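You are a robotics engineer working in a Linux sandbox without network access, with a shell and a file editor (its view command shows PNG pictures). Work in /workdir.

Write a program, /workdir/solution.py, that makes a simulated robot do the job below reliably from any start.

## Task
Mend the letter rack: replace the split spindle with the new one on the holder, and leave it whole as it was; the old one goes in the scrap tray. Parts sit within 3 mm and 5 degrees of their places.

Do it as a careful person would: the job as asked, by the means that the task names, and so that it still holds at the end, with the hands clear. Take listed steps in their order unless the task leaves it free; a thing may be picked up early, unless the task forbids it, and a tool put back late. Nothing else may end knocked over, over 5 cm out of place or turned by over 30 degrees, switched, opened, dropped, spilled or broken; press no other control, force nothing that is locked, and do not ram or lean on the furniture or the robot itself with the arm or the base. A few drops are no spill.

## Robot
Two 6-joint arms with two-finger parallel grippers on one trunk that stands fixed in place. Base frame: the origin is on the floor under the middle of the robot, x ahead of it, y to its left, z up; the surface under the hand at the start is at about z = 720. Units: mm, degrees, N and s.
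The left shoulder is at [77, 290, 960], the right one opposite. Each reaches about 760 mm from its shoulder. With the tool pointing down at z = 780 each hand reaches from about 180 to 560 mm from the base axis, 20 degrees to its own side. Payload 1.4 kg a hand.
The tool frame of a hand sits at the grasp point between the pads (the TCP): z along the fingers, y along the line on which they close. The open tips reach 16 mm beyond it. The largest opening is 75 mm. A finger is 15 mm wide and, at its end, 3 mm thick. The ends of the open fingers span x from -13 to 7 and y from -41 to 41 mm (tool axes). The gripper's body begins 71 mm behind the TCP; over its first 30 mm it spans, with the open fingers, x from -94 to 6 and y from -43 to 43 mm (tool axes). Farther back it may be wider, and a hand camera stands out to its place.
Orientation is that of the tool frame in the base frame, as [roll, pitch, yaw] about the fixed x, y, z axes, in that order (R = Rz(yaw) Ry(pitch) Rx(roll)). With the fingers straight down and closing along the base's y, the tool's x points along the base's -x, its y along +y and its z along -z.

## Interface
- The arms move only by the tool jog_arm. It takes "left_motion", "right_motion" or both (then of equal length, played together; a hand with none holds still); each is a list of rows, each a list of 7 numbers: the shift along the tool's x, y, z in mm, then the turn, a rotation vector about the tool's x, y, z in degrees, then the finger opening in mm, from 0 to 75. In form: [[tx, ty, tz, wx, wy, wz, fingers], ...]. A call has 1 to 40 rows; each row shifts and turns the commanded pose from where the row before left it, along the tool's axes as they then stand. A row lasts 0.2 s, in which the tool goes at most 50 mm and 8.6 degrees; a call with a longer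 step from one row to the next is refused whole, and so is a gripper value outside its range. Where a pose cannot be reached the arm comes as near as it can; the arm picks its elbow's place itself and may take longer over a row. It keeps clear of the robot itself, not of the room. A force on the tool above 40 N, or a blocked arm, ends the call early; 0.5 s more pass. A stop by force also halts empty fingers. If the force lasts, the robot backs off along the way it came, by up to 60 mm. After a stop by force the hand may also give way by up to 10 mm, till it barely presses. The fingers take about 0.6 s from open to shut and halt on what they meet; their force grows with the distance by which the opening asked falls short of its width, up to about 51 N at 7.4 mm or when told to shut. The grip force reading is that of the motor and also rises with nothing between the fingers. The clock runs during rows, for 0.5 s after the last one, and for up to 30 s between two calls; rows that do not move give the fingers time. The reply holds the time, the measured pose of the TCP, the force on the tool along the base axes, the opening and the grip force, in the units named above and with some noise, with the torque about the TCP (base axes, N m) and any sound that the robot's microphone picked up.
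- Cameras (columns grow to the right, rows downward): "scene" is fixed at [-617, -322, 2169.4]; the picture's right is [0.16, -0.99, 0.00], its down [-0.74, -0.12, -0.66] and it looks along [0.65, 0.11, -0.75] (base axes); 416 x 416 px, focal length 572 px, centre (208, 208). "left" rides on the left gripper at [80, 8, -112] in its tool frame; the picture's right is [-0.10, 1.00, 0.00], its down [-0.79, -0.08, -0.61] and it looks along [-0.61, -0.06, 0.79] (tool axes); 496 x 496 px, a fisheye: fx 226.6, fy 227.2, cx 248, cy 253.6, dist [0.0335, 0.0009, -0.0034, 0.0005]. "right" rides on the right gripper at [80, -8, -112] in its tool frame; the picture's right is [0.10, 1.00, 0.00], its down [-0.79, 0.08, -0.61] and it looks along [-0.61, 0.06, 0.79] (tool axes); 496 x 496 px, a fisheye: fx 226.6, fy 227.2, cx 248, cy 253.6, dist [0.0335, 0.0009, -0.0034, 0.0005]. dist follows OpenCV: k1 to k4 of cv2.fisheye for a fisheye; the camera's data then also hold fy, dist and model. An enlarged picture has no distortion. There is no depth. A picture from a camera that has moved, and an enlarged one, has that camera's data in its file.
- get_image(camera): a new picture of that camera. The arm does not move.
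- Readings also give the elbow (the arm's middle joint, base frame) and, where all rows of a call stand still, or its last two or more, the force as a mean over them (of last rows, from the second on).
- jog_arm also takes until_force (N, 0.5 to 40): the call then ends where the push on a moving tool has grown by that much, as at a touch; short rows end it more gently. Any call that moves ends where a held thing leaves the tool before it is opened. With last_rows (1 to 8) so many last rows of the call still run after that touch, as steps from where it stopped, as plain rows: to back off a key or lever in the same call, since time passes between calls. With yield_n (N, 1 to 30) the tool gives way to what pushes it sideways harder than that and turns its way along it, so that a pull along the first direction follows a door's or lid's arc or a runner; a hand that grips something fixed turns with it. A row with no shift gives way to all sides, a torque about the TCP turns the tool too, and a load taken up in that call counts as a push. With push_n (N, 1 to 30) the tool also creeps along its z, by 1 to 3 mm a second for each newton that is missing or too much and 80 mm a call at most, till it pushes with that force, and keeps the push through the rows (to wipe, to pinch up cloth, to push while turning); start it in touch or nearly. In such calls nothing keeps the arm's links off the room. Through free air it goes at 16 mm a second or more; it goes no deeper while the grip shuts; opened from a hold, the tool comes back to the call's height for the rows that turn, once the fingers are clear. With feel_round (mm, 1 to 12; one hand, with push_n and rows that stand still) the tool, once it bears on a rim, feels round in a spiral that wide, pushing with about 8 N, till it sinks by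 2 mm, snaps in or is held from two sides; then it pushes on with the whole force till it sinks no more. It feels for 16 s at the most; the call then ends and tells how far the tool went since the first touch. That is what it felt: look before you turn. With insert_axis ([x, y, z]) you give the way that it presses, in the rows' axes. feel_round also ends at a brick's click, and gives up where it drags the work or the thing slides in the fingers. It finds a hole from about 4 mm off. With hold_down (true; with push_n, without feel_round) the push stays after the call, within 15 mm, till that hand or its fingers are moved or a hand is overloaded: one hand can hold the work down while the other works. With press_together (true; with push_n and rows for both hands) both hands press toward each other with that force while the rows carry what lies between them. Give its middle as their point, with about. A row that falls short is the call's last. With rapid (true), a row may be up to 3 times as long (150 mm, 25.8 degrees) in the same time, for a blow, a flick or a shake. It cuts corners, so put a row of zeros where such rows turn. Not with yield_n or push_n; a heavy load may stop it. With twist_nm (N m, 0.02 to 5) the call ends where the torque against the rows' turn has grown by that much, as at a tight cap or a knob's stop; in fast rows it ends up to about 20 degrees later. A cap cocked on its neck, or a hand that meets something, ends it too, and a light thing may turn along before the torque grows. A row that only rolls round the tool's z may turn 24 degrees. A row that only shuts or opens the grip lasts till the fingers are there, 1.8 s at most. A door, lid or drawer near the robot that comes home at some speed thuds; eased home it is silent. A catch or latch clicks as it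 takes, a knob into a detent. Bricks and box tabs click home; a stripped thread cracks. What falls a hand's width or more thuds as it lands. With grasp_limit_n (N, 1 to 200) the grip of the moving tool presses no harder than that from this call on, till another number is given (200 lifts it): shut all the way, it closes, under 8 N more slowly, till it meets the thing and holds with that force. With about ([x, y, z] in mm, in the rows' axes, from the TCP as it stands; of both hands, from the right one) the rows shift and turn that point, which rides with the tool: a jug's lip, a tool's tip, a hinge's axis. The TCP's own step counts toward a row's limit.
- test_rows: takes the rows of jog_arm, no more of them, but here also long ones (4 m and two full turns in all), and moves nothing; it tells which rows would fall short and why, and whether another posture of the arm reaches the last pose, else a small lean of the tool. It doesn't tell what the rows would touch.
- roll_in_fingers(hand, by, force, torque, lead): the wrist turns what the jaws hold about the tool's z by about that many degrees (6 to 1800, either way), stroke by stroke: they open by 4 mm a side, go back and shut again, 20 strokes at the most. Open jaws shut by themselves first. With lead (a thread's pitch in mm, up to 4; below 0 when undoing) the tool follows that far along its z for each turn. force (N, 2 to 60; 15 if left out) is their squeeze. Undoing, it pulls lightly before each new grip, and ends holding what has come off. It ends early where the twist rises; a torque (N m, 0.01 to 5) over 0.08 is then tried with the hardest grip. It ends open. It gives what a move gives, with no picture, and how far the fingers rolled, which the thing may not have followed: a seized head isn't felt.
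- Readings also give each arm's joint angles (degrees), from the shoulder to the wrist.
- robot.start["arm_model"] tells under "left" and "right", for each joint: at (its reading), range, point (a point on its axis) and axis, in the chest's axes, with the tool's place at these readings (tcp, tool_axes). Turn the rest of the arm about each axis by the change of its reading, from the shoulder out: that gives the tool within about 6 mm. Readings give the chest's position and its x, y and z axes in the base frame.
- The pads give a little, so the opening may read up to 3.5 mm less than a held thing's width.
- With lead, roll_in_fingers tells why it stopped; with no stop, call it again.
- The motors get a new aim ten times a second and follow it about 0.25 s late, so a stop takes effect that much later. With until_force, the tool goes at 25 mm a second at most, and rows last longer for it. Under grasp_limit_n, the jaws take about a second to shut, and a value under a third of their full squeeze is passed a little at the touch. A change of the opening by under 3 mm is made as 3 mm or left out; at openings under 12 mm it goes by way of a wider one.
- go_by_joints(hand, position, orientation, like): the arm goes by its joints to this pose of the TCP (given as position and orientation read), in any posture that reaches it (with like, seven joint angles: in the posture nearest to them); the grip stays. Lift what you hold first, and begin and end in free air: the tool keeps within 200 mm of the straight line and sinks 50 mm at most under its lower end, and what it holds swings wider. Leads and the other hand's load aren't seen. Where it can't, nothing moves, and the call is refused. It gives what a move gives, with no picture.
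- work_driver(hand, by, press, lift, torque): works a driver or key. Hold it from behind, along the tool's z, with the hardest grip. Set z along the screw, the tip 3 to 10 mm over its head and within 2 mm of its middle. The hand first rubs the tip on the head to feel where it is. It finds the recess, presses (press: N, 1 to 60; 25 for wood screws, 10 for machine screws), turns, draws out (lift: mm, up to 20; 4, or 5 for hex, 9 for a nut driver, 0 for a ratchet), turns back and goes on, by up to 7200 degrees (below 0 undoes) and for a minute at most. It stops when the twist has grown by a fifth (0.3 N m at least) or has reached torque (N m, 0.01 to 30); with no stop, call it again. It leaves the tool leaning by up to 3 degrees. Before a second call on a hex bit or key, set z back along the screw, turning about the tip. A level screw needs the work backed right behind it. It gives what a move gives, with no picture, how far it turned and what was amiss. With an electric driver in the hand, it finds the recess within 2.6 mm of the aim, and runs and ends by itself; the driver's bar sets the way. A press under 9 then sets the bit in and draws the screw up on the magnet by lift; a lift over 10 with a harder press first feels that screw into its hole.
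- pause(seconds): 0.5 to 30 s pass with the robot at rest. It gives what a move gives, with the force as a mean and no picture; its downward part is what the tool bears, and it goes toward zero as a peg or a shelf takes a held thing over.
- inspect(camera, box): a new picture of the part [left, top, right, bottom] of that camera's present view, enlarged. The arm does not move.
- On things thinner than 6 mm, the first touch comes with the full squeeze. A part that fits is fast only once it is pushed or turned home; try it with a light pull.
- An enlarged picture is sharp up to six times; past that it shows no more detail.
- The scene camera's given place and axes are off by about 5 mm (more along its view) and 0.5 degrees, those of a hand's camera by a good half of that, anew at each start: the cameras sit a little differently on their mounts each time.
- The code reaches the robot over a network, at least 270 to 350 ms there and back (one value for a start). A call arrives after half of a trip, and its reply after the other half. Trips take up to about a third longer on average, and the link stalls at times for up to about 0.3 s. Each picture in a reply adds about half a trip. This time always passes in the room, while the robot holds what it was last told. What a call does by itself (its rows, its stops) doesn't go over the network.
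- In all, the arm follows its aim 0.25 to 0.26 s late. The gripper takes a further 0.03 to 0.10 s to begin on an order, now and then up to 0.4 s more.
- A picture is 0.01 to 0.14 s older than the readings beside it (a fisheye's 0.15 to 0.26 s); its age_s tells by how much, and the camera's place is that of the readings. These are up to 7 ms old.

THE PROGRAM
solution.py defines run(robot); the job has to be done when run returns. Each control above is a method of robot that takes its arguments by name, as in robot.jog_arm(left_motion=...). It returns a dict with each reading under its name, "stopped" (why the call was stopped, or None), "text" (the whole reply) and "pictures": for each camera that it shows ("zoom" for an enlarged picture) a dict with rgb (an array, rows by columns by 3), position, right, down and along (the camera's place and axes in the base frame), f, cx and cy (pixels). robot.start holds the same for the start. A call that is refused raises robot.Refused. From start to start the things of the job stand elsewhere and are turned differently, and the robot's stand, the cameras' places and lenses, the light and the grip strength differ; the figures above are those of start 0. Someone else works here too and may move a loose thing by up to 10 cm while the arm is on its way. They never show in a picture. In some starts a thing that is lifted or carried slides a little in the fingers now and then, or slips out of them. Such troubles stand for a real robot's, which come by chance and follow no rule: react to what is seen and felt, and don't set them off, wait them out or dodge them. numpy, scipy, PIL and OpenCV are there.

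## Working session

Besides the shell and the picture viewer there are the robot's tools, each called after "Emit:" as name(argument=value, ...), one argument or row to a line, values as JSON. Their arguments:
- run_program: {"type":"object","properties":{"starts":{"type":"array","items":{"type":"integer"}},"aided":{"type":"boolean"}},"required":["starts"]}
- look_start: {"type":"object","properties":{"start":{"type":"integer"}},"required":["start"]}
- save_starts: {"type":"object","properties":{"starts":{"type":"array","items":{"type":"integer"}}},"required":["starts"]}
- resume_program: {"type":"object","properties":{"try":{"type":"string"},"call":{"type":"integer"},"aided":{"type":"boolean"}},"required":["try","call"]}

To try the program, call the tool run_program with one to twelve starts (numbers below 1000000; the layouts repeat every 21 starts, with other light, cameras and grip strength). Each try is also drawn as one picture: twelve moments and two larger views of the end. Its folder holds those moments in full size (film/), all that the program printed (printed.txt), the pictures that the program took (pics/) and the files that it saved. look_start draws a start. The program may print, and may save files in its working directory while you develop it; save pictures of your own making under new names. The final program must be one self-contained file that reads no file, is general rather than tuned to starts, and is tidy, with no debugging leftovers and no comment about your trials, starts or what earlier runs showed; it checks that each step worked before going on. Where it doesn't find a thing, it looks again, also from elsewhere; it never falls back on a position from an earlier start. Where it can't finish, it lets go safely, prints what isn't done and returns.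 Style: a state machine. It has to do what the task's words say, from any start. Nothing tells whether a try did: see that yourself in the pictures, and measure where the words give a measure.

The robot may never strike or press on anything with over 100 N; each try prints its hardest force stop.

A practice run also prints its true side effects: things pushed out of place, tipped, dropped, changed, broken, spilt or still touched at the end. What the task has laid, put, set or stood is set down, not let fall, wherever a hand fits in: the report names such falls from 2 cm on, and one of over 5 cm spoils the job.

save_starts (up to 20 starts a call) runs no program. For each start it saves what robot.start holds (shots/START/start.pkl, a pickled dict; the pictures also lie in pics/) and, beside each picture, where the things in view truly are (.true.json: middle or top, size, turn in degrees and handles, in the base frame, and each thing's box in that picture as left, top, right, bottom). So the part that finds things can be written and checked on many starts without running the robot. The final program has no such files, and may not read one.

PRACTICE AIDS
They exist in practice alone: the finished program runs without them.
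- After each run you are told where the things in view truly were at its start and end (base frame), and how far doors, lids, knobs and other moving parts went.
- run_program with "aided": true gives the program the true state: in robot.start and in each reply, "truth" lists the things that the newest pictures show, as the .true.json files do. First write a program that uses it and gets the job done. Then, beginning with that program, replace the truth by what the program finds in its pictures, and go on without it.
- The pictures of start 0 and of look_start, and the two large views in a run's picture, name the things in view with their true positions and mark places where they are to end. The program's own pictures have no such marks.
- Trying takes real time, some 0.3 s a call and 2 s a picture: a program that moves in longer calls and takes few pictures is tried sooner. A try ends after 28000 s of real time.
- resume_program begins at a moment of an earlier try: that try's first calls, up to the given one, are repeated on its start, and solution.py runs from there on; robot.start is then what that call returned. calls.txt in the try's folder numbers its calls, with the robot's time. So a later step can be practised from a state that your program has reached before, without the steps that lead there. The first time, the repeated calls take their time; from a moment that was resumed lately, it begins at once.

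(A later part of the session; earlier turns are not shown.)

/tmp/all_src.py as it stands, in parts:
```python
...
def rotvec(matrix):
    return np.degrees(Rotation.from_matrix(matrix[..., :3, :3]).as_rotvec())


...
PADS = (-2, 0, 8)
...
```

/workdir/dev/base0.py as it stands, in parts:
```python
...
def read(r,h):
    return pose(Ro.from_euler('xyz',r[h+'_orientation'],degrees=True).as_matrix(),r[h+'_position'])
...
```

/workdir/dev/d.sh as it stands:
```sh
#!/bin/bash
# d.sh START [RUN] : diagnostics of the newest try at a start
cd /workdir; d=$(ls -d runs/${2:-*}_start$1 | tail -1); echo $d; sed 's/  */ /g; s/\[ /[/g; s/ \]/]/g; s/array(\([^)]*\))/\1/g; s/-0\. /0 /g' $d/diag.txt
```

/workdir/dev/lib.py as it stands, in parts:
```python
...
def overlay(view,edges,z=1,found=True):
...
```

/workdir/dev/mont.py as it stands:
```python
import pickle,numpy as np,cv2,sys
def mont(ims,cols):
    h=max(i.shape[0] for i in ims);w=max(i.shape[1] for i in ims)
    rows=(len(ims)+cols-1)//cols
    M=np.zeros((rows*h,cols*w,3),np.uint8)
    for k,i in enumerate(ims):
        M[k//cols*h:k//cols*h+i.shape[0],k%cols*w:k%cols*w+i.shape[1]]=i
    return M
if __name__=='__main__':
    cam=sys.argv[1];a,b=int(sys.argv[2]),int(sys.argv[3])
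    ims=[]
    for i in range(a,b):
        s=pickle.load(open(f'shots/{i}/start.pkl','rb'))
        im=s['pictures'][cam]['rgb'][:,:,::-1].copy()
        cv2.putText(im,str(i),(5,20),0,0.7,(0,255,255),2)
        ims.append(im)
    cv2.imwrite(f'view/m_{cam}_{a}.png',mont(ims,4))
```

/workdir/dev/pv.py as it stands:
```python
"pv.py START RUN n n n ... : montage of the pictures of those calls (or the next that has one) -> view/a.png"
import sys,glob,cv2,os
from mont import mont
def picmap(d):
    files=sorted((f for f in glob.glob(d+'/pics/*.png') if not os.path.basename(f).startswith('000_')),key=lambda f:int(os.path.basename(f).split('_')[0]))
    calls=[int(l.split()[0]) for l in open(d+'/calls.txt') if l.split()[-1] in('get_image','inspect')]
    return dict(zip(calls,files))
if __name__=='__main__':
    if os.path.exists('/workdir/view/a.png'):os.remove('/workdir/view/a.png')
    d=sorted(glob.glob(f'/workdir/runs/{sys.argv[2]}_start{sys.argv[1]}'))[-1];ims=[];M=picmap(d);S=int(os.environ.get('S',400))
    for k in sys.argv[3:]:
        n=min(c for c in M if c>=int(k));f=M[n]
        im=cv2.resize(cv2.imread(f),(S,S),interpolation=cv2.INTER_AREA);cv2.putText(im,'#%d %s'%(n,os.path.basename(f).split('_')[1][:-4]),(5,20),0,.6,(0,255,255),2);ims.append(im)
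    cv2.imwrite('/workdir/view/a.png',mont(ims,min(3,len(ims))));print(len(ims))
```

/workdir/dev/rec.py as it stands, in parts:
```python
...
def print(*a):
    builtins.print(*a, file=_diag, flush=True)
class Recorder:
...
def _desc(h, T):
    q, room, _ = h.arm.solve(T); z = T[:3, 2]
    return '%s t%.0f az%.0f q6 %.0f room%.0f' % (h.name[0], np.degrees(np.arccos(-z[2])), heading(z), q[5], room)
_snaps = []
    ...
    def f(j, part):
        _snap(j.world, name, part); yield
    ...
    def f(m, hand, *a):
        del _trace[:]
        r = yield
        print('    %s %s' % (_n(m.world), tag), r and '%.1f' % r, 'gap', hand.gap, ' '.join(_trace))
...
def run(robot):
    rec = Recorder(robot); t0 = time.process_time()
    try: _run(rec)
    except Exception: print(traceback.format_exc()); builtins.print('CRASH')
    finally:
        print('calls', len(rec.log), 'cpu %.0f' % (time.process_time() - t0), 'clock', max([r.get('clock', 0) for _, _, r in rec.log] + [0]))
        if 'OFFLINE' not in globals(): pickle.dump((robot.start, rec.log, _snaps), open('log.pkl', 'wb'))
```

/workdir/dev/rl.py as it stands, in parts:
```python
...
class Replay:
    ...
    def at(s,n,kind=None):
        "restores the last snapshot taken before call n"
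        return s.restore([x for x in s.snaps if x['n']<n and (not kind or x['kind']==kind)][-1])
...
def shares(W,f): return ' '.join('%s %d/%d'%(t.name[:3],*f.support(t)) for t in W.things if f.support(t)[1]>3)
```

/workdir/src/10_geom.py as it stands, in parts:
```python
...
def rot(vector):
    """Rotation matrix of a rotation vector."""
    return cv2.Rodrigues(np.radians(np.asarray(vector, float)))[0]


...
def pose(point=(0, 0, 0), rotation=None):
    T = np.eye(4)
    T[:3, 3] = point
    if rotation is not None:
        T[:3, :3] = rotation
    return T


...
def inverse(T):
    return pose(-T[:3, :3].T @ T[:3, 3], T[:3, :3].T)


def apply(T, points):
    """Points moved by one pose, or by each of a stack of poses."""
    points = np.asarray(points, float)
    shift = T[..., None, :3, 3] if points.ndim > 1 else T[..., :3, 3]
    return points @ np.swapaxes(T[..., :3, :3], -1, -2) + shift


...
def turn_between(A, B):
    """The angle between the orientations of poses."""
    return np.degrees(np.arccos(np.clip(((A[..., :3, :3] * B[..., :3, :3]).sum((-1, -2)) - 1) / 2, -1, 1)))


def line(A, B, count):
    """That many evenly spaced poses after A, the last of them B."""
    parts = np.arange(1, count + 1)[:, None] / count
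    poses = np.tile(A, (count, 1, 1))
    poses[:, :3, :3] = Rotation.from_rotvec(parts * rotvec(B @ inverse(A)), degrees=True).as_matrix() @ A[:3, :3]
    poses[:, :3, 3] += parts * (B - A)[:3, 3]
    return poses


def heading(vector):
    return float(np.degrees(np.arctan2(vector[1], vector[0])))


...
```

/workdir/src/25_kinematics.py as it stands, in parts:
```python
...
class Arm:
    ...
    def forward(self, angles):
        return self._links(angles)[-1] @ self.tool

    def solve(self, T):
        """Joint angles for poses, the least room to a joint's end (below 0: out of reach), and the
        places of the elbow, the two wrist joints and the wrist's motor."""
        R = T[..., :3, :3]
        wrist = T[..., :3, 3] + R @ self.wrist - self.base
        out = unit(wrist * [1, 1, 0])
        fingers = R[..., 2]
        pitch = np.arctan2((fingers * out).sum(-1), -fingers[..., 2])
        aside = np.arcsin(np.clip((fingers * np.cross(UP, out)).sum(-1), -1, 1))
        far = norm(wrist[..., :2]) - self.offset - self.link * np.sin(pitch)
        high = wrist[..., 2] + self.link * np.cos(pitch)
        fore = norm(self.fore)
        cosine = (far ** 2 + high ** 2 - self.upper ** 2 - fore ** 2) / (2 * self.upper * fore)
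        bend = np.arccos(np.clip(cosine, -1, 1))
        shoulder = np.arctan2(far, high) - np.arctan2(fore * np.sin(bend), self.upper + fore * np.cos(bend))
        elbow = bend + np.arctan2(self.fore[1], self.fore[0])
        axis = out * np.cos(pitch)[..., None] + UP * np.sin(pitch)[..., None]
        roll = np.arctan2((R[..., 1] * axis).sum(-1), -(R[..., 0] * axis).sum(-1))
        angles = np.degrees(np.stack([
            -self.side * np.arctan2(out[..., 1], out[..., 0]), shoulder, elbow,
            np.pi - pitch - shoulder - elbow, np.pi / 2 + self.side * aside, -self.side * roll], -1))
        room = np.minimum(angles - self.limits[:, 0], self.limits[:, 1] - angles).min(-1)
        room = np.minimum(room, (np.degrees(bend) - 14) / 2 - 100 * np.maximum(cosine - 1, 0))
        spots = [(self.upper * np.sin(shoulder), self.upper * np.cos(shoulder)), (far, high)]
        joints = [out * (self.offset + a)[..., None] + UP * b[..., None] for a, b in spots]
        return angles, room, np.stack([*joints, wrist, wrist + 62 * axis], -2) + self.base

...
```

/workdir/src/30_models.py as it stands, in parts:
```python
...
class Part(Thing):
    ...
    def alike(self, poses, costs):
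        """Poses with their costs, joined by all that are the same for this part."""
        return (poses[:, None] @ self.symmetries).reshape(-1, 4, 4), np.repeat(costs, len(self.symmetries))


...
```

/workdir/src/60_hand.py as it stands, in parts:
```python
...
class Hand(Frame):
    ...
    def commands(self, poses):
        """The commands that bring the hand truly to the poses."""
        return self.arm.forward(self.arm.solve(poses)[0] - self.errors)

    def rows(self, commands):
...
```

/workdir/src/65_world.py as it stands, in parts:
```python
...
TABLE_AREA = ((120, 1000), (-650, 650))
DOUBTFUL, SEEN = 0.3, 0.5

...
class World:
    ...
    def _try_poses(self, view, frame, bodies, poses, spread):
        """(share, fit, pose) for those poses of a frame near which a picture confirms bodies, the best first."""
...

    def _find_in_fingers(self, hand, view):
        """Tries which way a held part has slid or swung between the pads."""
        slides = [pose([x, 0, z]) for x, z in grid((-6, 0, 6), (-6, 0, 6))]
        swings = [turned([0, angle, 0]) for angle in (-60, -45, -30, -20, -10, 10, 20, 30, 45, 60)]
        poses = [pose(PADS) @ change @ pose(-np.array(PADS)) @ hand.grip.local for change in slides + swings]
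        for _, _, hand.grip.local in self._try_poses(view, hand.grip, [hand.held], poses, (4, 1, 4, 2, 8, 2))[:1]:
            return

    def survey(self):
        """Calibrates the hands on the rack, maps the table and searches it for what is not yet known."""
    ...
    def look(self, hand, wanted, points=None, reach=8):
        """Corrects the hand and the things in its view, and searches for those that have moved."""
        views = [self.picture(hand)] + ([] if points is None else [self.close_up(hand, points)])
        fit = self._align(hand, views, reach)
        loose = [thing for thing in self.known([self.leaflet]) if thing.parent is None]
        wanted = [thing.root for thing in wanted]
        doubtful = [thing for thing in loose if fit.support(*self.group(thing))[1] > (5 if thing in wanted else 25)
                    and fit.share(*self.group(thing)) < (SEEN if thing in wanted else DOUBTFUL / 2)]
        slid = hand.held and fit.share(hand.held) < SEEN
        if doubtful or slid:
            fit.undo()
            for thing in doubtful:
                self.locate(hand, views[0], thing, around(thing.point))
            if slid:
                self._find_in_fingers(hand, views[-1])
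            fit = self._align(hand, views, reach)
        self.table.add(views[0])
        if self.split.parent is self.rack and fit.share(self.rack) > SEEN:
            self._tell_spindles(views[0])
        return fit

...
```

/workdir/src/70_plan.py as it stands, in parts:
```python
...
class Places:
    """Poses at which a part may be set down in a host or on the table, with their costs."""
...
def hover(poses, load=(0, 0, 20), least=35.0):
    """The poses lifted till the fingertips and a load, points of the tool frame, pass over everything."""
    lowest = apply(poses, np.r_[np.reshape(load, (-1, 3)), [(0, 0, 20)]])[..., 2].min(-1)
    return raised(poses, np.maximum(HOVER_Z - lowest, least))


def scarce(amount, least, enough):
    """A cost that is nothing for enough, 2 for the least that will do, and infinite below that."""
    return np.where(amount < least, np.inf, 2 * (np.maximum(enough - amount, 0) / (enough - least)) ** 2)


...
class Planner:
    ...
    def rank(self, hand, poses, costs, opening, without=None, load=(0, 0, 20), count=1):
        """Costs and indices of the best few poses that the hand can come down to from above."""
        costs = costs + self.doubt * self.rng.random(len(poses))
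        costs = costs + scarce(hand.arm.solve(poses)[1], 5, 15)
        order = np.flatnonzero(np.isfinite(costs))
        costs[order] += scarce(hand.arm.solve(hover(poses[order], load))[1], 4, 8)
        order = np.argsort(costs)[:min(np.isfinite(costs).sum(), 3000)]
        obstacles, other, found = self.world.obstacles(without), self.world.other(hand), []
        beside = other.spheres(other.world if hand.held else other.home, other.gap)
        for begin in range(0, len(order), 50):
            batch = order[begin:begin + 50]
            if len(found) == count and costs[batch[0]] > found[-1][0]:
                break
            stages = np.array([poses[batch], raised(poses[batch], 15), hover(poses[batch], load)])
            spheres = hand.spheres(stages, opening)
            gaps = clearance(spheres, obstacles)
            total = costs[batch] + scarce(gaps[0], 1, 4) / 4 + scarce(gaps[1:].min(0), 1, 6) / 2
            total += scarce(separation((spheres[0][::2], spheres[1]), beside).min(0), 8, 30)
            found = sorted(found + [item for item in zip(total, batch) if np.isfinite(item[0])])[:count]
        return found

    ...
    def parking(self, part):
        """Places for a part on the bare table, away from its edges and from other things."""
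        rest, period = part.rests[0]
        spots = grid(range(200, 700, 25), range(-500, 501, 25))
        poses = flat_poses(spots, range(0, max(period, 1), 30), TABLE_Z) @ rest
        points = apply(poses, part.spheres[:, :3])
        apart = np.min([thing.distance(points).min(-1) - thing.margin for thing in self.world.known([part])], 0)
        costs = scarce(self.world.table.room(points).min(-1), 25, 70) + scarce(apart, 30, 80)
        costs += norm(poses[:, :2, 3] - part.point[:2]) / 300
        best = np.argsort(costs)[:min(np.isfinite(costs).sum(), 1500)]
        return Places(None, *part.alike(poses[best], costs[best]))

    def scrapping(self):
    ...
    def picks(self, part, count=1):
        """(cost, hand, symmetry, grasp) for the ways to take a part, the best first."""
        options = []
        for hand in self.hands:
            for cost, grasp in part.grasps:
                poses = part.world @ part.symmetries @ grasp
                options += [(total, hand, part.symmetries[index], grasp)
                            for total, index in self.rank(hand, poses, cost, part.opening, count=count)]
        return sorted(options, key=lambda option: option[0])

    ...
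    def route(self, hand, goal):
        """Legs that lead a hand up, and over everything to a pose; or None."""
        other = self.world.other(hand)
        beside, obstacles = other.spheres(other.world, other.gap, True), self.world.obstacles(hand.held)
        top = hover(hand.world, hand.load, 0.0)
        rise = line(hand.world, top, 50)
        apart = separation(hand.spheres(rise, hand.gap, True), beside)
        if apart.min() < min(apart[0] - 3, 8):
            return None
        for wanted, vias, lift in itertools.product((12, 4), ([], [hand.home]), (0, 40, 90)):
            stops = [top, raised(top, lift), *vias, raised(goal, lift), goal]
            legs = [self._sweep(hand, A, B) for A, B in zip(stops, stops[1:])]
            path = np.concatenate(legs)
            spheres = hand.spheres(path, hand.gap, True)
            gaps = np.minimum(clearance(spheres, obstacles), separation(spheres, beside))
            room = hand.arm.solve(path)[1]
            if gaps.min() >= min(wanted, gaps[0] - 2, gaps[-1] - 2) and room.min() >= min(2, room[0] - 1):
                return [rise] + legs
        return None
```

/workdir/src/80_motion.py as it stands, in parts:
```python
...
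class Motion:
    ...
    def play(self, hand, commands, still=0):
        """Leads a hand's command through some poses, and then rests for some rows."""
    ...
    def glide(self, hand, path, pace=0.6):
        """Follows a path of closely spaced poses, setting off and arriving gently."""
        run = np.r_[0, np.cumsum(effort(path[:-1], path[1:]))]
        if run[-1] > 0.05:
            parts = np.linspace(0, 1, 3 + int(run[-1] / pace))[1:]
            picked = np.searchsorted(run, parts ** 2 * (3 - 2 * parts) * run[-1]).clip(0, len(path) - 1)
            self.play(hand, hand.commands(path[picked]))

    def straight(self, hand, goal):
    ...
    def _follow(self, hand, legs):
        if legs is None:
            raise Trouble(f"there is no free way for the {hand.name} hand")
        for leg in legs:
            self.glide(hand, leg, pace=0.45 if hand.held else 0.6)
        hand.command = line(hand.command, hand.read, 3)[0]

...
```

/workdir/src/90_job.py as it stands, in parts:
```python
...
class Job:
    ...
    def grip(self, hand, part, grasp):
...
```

```bash
cd /workdir; bash dev/d.sh 0 020 | cut -c1-330 | grep -v "stops so far: .'\]" | sed -n '/LIFT_RAIL/,$p' | head -24; bash dev/d.sh 13 020 | cut -c1-300 | sed -n '/FIT_SPINDLE/,$p' | head -12;  bash dev/d.sh 13 020 | cut -c1-300 | grep -B3 "place has moved"; bash dev/d.sh 2 020 | cut -c1-400 | grep -A12 "FIT_RAIL" | tail -8; cd dev; python3 pv.py 0 020 188 195 196 197 205 206
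```

```text
LIFT_RAIL rail
 #158 travel r t30 az0 q6 -5 room22 [300. -320. 1060.] off [0.7 1. -1.]
 #160 travel l t0 az0 q6 -46 room26 [306. 1. 875.] off [-1.1 -0.3 1.1]
 #162 look l d[-0.9 -0.5 -1.5] e[0 0.8 -0.6 1. 1.6 -1.8] rac0.9 tra0.9 rai0.9 fin0.8 fin0.7
 #165 look lz d[-0.9 -0.3 -0.3] e[0.1 0.8 -0.6 1.1 1.6 -1.9] rac1.0 rai1.0 fin0.7 fin0.7 spl0.8 spi0.8
 #171 settle 6 [0. -0.5 22.2] [0. 0.2 -0.3]
 #174 settle 2 [-0.5 -0.2 0.4] [-0.2 0.1 -0.4]
 #186 lift None gap 19.2 1:1.0/0.1/-1 1:1.1/0.3/-4 5:1.1/0.5/-3 9:0.8/0.2/-4 12:0.6/0.2/-4 14:1.6/0.4/-5 18:0.2/0.4/-5 21:0.3/0.3/-5 25:0.3/0.3/-5 28:0.1/0.4/-5 31:0.9/0.4/-6
 #188 look lz d[1.1 0.3 0.4] e[-0.1 0.8 -0.7 1.2 1.5 -2.] rac0.9 rai1.0 fin0.6 held 253/255 grip [-0.3 -0.4 0.2] [-0.1 0.8 0.]
PARK rail
 #190 ['stopped in row 18 (left hand): the held thing left the tool; the commanded pose is now the measured one']
 trouble: the rail slipped out
SURVEY 
 #193 travel l t30 az0 q6 33 room20 [320. 140. 1060.] off [0.4 -0.8 0.7]
 #194 travel r t30 az0 q6 33 room20 [320. -140. 1060.] off [-1.5 0.5 -0.2]
 #198 locate l rack ('0.74', 236, [314.3, 6.1, 719.8], -101, 0)
 #199 locate r rack ('0.78', 283, [306.9, -0.5, 720.3], -102, 0)
 #200 locate l rail None
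 #201 locate r rail None
 #201 survey [('rack', 306.0, 3.0, -101), ('hold', 376.0, -326.0, 67), ('tray', 630.0, 113.0, 46), ('leaf', 601.0, -390.0, -127)] [[0.4, 0.8, -0.6, 1.4, 1. , -2.], [0.2, 0 , -0.3, 0 , -0.3, -0.4]]
 #202 travel l t30 az0 q6 -5 room22 [300. 320. 1060.] off [-1.5 -0.4 0.1]
 #203 travel r t30 az0 q6 -5 room22 [300. -320. 1060.] off [0.3 0.8 -0.1]
 #206 locate l rack ('0.81', 356, [304.8, 5. , 717.2], -101, 1)
 #207 locate r rack ('0.82', 326, [305.2, 2.2, 718.2], -101, 0)
FIT_SPINDLE new spindle
 #294 travel l t30 az0 q6 -5 room22 [300. 320. 1060.] off [0.7 1.7 -2.7]
 #295 travel r t30 az22 q6 -7 room10 [616. -154. 872.] off [0 -1.3 2.1]
 #297 look r d[-1.2 -1.8 0.] e[-1.4 0.3 -0.5 1.7 -2.1 -1.3] rac0.9 hol0.9 new0.8
 #300 look rz d[0.9 -0.4 -1.] e[-1.5 0.4 -0.4 1.4 -2.3 -1.3] rac0.7 hol0.9 new1.0
 #301 settle 1 [0.3 -0.2 23.2] [0 0 0.]
 #308 settle 6 [0 0.3 -0.5] [0. -0.1 0.]
 #317 lift None gap 12.5 0:0.4/0.1/-0 1:0.6/0.2/-4 3:3.2/0.6/-5 8:1.7/0.6/-4 11:0.3/0.1/-4 12:0.9/0.3/-7 16:0.8/0.1/-6 19:1.1/0.4/-7
 #319 look rz d[-0.1 0.6 0.7] e[-1.5 0.4 -0.5 1.5 -2.5 -1.2] rac0.8 hol1.0 new0.9 held 193/203 grip [0.1 0 0.2] [0.3 -0.1 -0.2]
 trouble: a pose is out of reach
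FIT_SPINDLE new spindle
 trouble: a pose is out of reach
 #263 look lz d[0.2 -0.2 -0.3] e[0.4 0.1 -0.8 2.2 2.9 1.1] rac0.7 fin0.9 fin0.8 spl0.3 spi0.6 spi0.3 held 41/120 grip [-0.7 -0.2 -1.1] [-0.2 -18.7 0.2]
 #265 travel l t34 az44 q6 -86 room32 [329. 184. 891.] off [0.2 0.1 0.]
 #266 look l d[3.2 -2.3 2.8] e[0.3 0 -1.3 1.8 3.2 1.3] rac0.8 hol0.2 tra0.6 rai0.9 fin0.7 spl0.5 spi0.7 spi0.8 held 53/93 grip [0.2 -0.7 -0.5] [-0.4 0.2 0.5]
 trouble: the split spindle or its place has moved
 #367 settle 2 [-0.1 -0.3 0.2] [0.1 -0.4 0.]
 #373 lift None gap 19.0 0:1.4/0.4/-0 2:2.3/0.6/-2 2:2.0/0.7/-5 6:0.7/0.4/-5 7:1.3/0.5/-8
 #375 look rz d[0.2 -2.3 2.] e[-1.5 0 -0.5 0.1 -2.9 1.6] hol0.8 tra0.8 rai0.8 spl0.4 held 212/261 grip [-0.1 0.5 0.4] [0. -2.2 0.3]
 #378 travel r t12 az135 q6 77 room22 [379. -23. 875.] off [0.8 -2.2 -4.]
 #379 look r d[1.9 -3. -3.2] e[-1.7 0.3 -0.6 0.1 -2.2 1.7] rac0.9 tra0.6 rai0.8 fin0.4 spl0.7 held 63/73 grip [-1.9 0.4 0.5] [0 -2.7 0.4]
 #382 look rz d[-0.6 0.3 -0.3] e[-1.6 0.4 -0.8 0.4 -1.9 1.8] rac0.9 tra0.7 rai0.9 fin0.7 spl0.6 held 101/103 grip [-2.7 0.7 1.1] [0.2 0.3 0.]
 #384 settle 2 [0.3 -0.5 31.8] [0.3 0.3 -0.1]
 #394 lower 17.8 gap 19.0 30:0.3/0.5/-1 29:0.5/0.5/-0 27:0.7/0.5/0 27:1.4/0.6/2 24:0.8/0.3/2 22:0.5/0.4/3 20:0.8/0.3/3 19:0.8/0.3/5 18:0.7/0.3/6 -0:1.2/0.1/9
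6
```

View /workdir/view/a.png

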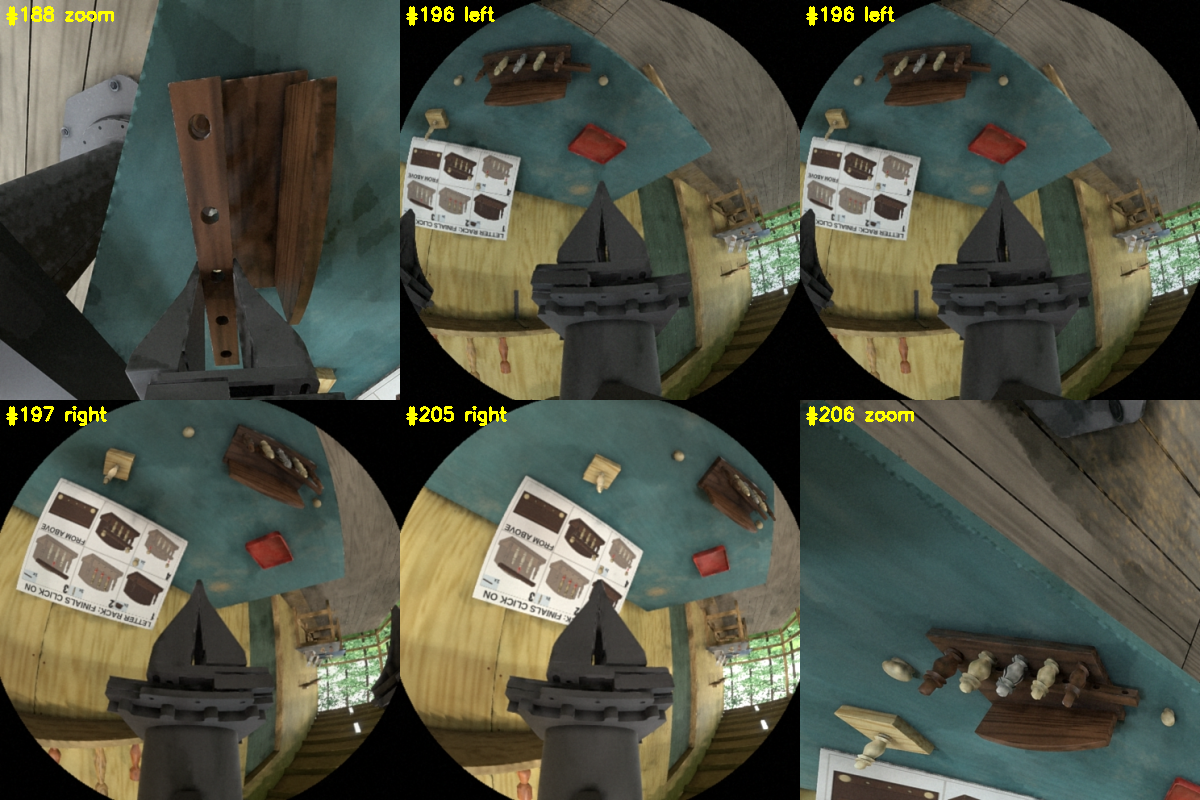

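```bash
cd /workdir; sed -n 186,194p runs/020_start0/calls.txt; bash dev/d.sh 2 020 | cut -c1-200 | grep -A8 "lower 17.8" | tail -8; bash dev/d.sh 7 020 | cut -c1-300 | grep -A4 "lower 20.1"; cd dev; python3 - <<'E'
from rl import *
R=Replay(0,'020')
for n in (189,190,191):
    name,kw,r=R.L[n-1];print(n,name,{k:(len(v) if isinstance(v,list) else v) for k,v in kw.items()},r['left_position'],r['left_finger_gap'],r['clock'],r['stopped'])
print(R.L[189][2]['text'][:600])
print(np.array(R.L[189][1]['left_motion'])[:,:6].round(1)[::3])
E
```

```text
186 257.9 s jog_arm
187 258.2 s get_image
188 258.6 s inspect
189 261.2 s jog_arm
190 265.3 s jog_arm
191 266.5 s jog_arm
192 267.7 s jog_arm
193 271.5 s jog_arm
194 274.2 s jog_arm
 #395 push r -4 moved [-0.5 -2.2 -6.] F [-0.5 -0.1 0.5] 19.0
 #405 lower -0.6 gap 19.0 12:1.6/0.6/3 11:1.4/0.6/4 8:0.1/0.4/3 4:0.4/0.3/2 3:0.4/0.3/3 0:0.4/0.3/3 -0:0.2/0.4/5 -1:0.4/0.3/7 -0:0.1/0.2/10
 #410 look rz d[-0.1 1.1 2.1] e[-1.3 0.2 -0.9 0.5 -1.6 2.] rac0.9 tra0.7 new0.8 rai0.9 fin0.7 spl0.5 spi0.8 spi0.8
FIT_FINIAL finial
 #412 travel r t0 az-91 q6 101 room17 [479. -174. 875.] off [-1.3 1.1 -0.9]
 #414 look r d[-1.3 3.7 1.3] e[-1. 0.1 -1. 0.7 -2.1 1.9] rac0.8 hol0.9 rai0.8 fin0.8
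 #417 look rz d[0.1 -1.2 0.1] e[-1.2 0.1 -1. 0.8 -2.2 2.] rac0.8 hol0.9 rai0.9 fin0.9 spi0.5
 #422 settle 5 [-0.1 -0.1 24.3] [0.3 0. -0.2]
 #382 lower 20.1 gap 19.2 28:0.9/0.2/-2 27:1.8/0.5/-1 22:0.3/0.1/-3 21:0.4/0.2/-2 20:0.4/0.2/0 -0:0.9/0.1/3
 #383 push l -4 moved [-2.2 2. -10.4] F [2. -0.8 1.] 19.2
 #390 lower -1.2 gap 19.2 6:2.8/0.6/-1 4:2.5/0.6/-1 -0:1.9/0.7/-2 -0:1.4/0.4/0 -1:1.5/0.6/2 -0:0.0/0.1/4
 #395 look lz d[0.6 0.2 1.4] e[0.5 -0.1 -0.4 -1.5 1.3 2.9] rac0.8 hol0.9 new0.7 rai0.6 fin0.9 fin0.7 spi0.8
FIT_FINIAL finial
189 jog_arm {'left_motion': 3} [299.6, -1.4, 871.9] 19.2 261.2 None
190 jog_arm {'left_motion': 40} [366.7, 41.3, 880.7] 0.0 265.3 stopped in row 18 (left hand): the held thing left the tool; the commanded pose is now the measured one
191 jog_arm {'left_motion': 2} [366.0, 40.7, 880.8] 0.0 266.5 None
clock: 265.3
left_position: [366.7, 41.3, 880.7]
left_orientation: [-179.1, 2.0, 126.8]
left_wrist_force: [1.9, -1.1, 0.5]
left_moment: [-0.03, 0.04, -0.01]
left_finger_gap: 0.0
left_finger_force: 39.5
left_joint angles: [41.0, 39.5, 0.0, 73.6, 65.1, 88.7, -12.3]
left_elbow: [202.0, 177.2, 1164.0]
right_position: [301.0, -319.1, 1057.9]
right_orientation: [179.8, 29.5, 179.4]
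right_wrist_force: [-0.1, 0.2, 0.3]
right_moment: [0.02, -0.02, -0.02]
right_finger_gap: 37.5
right_finger_force: 0.1
right_joint angles: [-5.6, -21.4, 0.0, 105.9, 66.1, 87.4, -4.3]
right_elbow: [-16.1, -293.1, 1206.0]
le
[[  4.    4.2  -0.4  -0.1  -0.   -3.3]
 [  0.    0.    0.    0.    0.    0. ]
 [  0.    0.    0.    0.    0.   -0. ]
 [  2.6   5.   -0.4  -0.1  -0.   -3.3]
 [  1.8   5.4  -0.3  -0.1  -0.   -3.3]
 [  2.   11.2  -0.6  -0.1  -0.   -6.6]
 [ -0.4  11.6  -0.5  -0.1  -0.1  -6.6]
 [ -1.8   5.7  -0.2  -0.   -0.   -3.3]
 [ -6.   11.1  -0.3  -0.1  -0.1  -6.6]
 [ -4.5   4.9  -0.1  -0.   -0.   -3.3]
 [-11.2   8.7  -0.   -0.1  -0.1  -6.6]
 [-13.2   7.    0.1  -0.   -0.1  -6.6]
 [ -7.5   2.5   0.1  -0.   -0.1  -3.3]
 [ -8.    1.6   0.1  -0.   -0.1  -3.3]]
```

```bash
cd /workdir/dev; cat > lk.py <<'E'
"lk.py START RUN n... : replays the looks that end at calls n, overlays -> view/a.png"
from rl import *
R=Replay(int(sys.argv[1]),sys.argv[2]);ims=[];S=int(os.environ.get('S',450))
for n in map(int,sys.argv[3:]):
    hand,wanted,points=R.at(n,'look');p=hand.point;f=R.W.look(hand,wanted,points)
    print(n,hand.point-p,shares(R.W,f),hand.held and (hand.grip.local[:3,3]-PADS,rotvec(hand.grip.local)))
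    vs=list(dict.fromkeys(e.view for e in f.edges))
    for v in (vs if os.environ.get('W') else vs[-1:]):ims.append(cv2.resize(overlay(v,f.edges,2),(S,S),interpolation=cv2.INTER_AREA))
cv2.imwrite('../view/a.png',mont(ims,min(3,len(ims))));print('ok')
E
python3 lk.py 13 020 249 263 271 319 && cp ../view/a.png ../view/a0.png && python3 lk.py 2 020 375 382 && python3 - <<'E'
import cv2
from mont import mont
a=cv2.imread('../view/a0.png');b=cv2.imread('../view/a.png')
a[450:900,450:1350]=b[:450,:900];cv2.imwrite('../view/a.png',a);print('joined')
E
```

```text
249 [0.53 1.5  0.89] rac 710/884 new 4/8 fin 34/37 fin 19/24 spl 147/221 spi 0/207 spi 0/201 None
263 [ 0.24 -0.22 -0.3 ] rac 557/756 fin 35/37 fin 70/87 spl 41/120 spi 90/158 spi 18/48 (array([-0.66, -0.23, -1.07]), array([ -0.21, -18.72,   0.18]))
271 [ 0.05 -1.26 -0.11] rac 123/153 hol 10/20 tra 107/124 rai 78/84 fin 15/17 spl 49/94 spi 27/34 spi 29/34 (array([ 0.34, -0.73, -0.2 ]), array([-0.5 , -0.78,  0.62]))
319 [-0.05  0.58  0.72] rac 38/46 hol 272/275 new 193/203 (array([ 0.11, -0.02,  0.16]), array([ 0.3 , -0.07, -0.18]))
ok
375 [ 0.2  -2.32  1.95] hol 75/96 tra 64/73 rai 212/261 spl 6/12 (array([-0.1 ,  0.52,  0.42]), array([ 0.02, -2.2 ,  0.29]))
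382 [-0.58  0.29 -0.29] rac 254/272 hol 3/4 tra 147/218 rai 101/103 fin 20/25 spl 33/56 (array([-2.69,  0.74,  1.07]), array([0.16, 0.28, 0.02]))
ok
joined
```

View /workdir/view/a.png

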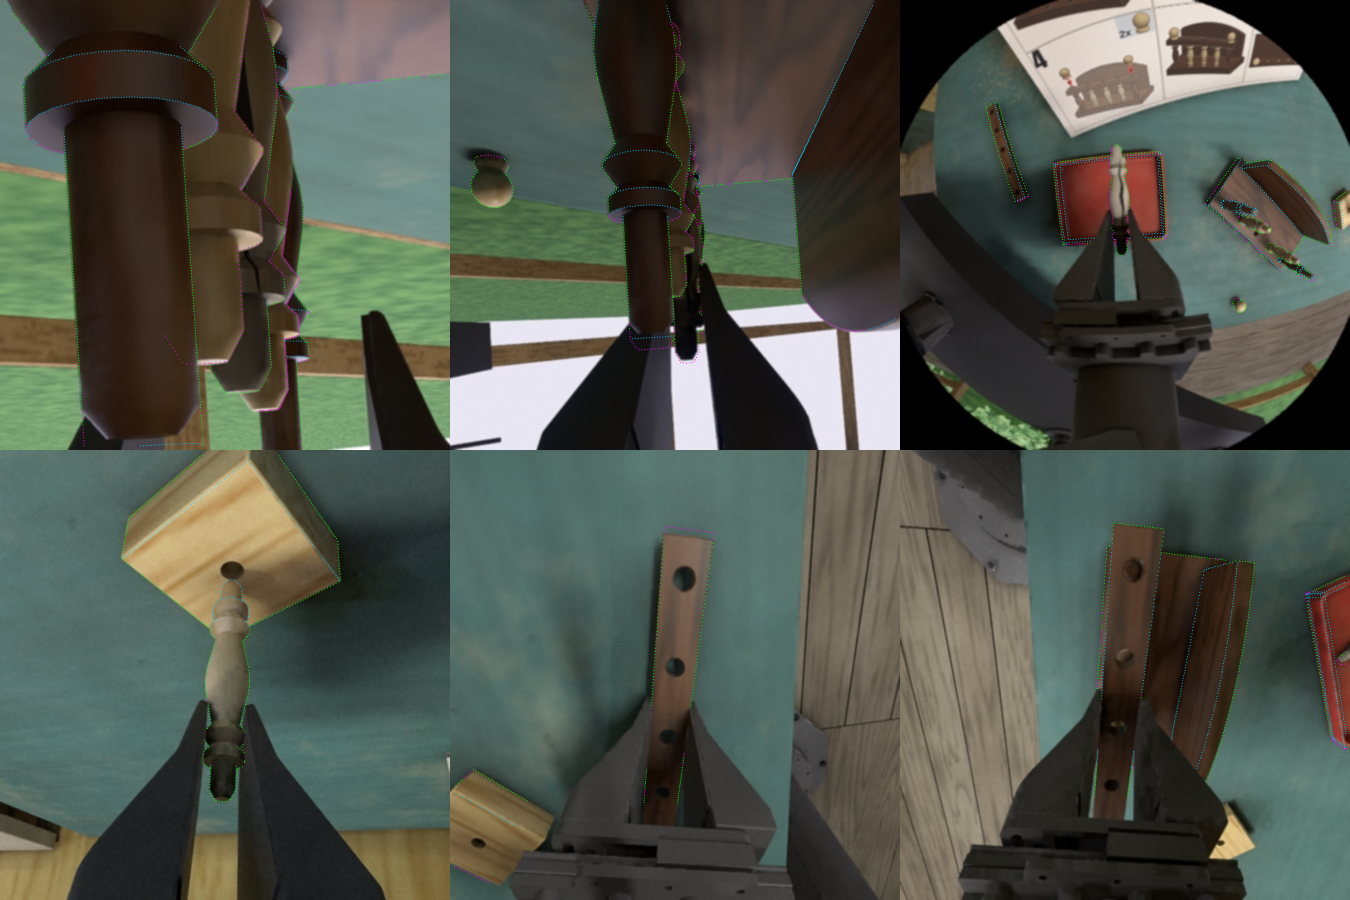

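```bash
cd /workdir; python3 - <<'E'
def sub(f,a,b,n=1):
    s=open(f).read();assert s.count(a)>=1,(f,a);open(f,'w').write(s.replace(a,b) if n==0 else s.replace(a,b,n))
f='src/25_kinematics.py'
sub(f,'''    def solve(self, T):
        """Joint angles for poses, the least room''','''    def solve(self, T, errors=0.0):
        """Joint readings for poses, the least room''')
sub(f,'-self.side * roll], -1))\n','-self.side * roll], -1)) - errors\n')
f='src/60_hand.py'
sub(f,'''        return self.arm.forward(self.arm.solve(poses)[0] - self.errors)
''','''        return self.arm.forward(self.arm.solve(poses, self.errors)[0].clip(*(self.arm.limits + [1.5, -1.5]).T))

    def room(self, poses):
        """The least room that the poses leave to a joint's end."""
        return self.arm.solve(poses, self.errors)[1]
''')
f='src/70_plan.py'
sub(f,'scarce(hand.arm.solve(poses)[1], 5, 15)','scarce(hand.room(poses), 5, 15)')
sub(f,'scarce(hand.arm.solve(hover(poses[order], load))[1], 4, 8)','scarce(hand.room(hover(poses[order], load)), 3, 8)')
sub(f,'''                options += [(total, hand, part.symmetries[index], grasp)
                            for total, index in self.rank(hand, poses, cost, part.opening, count=count)]
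''','''                found = self.rank(hand, poses, cost, part.opening, None, apply(inverse(grasp), part.cloud), count)
                options += [(total, hand, part.symmetries[index], grasp) for total, index in found]
''')
sub(f,'''        return Places(None, *part.alike(poses[best], costs[best]))
''','''        poses, costs = part.alike(poses[best], costs[best])
        return Places(None, poses, costs + turn_between(poses, part.world) / 120)
''')
sub(f,'''        top = hover(hand.world, hand.load, 0.0)
        rise = line(hand.world, top, 50)
''','''        rise = line(hand.world, hover(hand.world, hand.load, 0.0), 50)
        rise = rise[:max(np.cumprod(hand.room(rise) > min(2, hand.room(hand.world) - 0.5)).sum(), 1)]
        top = rise[-1]
''')
sub(f,'room = hand.arm.solve(path)[1]','room = hand.room(path)')
sub(f,'room.min() >= min(2, room[0] - 1)','room.min() >= min(1, room[0] - 1)')
f='src/80_motion.py'
sub(f,'''            picked = np.searchsorted(run, parts ** 2 * (3 - 2 * parts) * run[-1]).clip(0, len(path) - 1)
            self.play(hand, hand.commands(path[picked]))
''','''            spots = np.interp(parts ** 2 * (3 - 2 * parts) * run[-1], run, np.arange(len(path)))
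            index = np.minimum(spots.astype(int), len(path) - 2)
            poses = [between(path[k], path[k + 1], spot - k) for k, spot in zip(index, spots)]
            self.play(hand, hand.commands(np.array(poses)))
''')
sub(f,'line(hand.command, hand.read, 3)[0]','between(hand.command, hand.read, 1 / 3)')
f='src/10_geom.py'
s=open(f).read();a=s.index('def line(');b=s.index('def heading')
open(f,'w').write(s[:a]+'''def between(A, B, part):
    """The pose that lies some part of the way from A to B."""
    return pose(A[:3, 3] + part * (B - A)[:3, 3], rot(part * rotvec(B @ inverse(A))) @ A[:3, :3])


def line(A, B, count):
    """That many evenly spaced poses after A, the last of them B."""
    return np.array([between(A, B, part) for part in np.arange(1, count + 1) / count])


'''+s[b:])
f='src/65_world.py'
sub(f,'''        poses = [pose(PADS) @ change @ pose(-np.array(PADS)) @ hand.grip.local for change in slides + swings]
        for _, _, hand.grip.local in self._try_poses(view, hand.grip, [hand.held], poses, (4, 1, 4, 2, 8, 2))[:1]:
            return
''','''        poses = [pose(PADS) @ change @ pose(-np.array(PADS)) @ hand.grip.local for change in slides + swings]
        for share, _, T in self._try_poses(view, hand.grip, [hand.held], poses, (4, 1, 4, 2, 8, 2))[:1]:
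            if share > max(SEEN, so_far + 0.2):
                hand.grip.local = T
''')
sub(f,'def _find_in_fingers(self, hand, view):','def _find_in_fingers(self, hand, view, so_far):')
sub(f,'''        slid = hand.held and fit.share(hand.held) < SEEN
        if doubtful or slid:
''','''        held = fit.share(hand.held) if hand.held else 1.0
        if doubtful or held < SURE:
''')
sub(f,'''            if slid:
                self._find_in_fingers(hand, views[-1])
''','''            if held < SURE:
                self._find_in_fingers(hand, views[-1], held)
''')
sub(f,'DOUBTFUL, SEEN = 0.3, 0.5','DOUBTFUL, SEEN, SURE = 0.3, 0.5, 0.65')
sub('dev/rec.py','np.arccos(-z[2])','np.arccos(min(1, -z[2]))')
E
bash dev/mk.sh rec
```

```text
1922 solution.py
```

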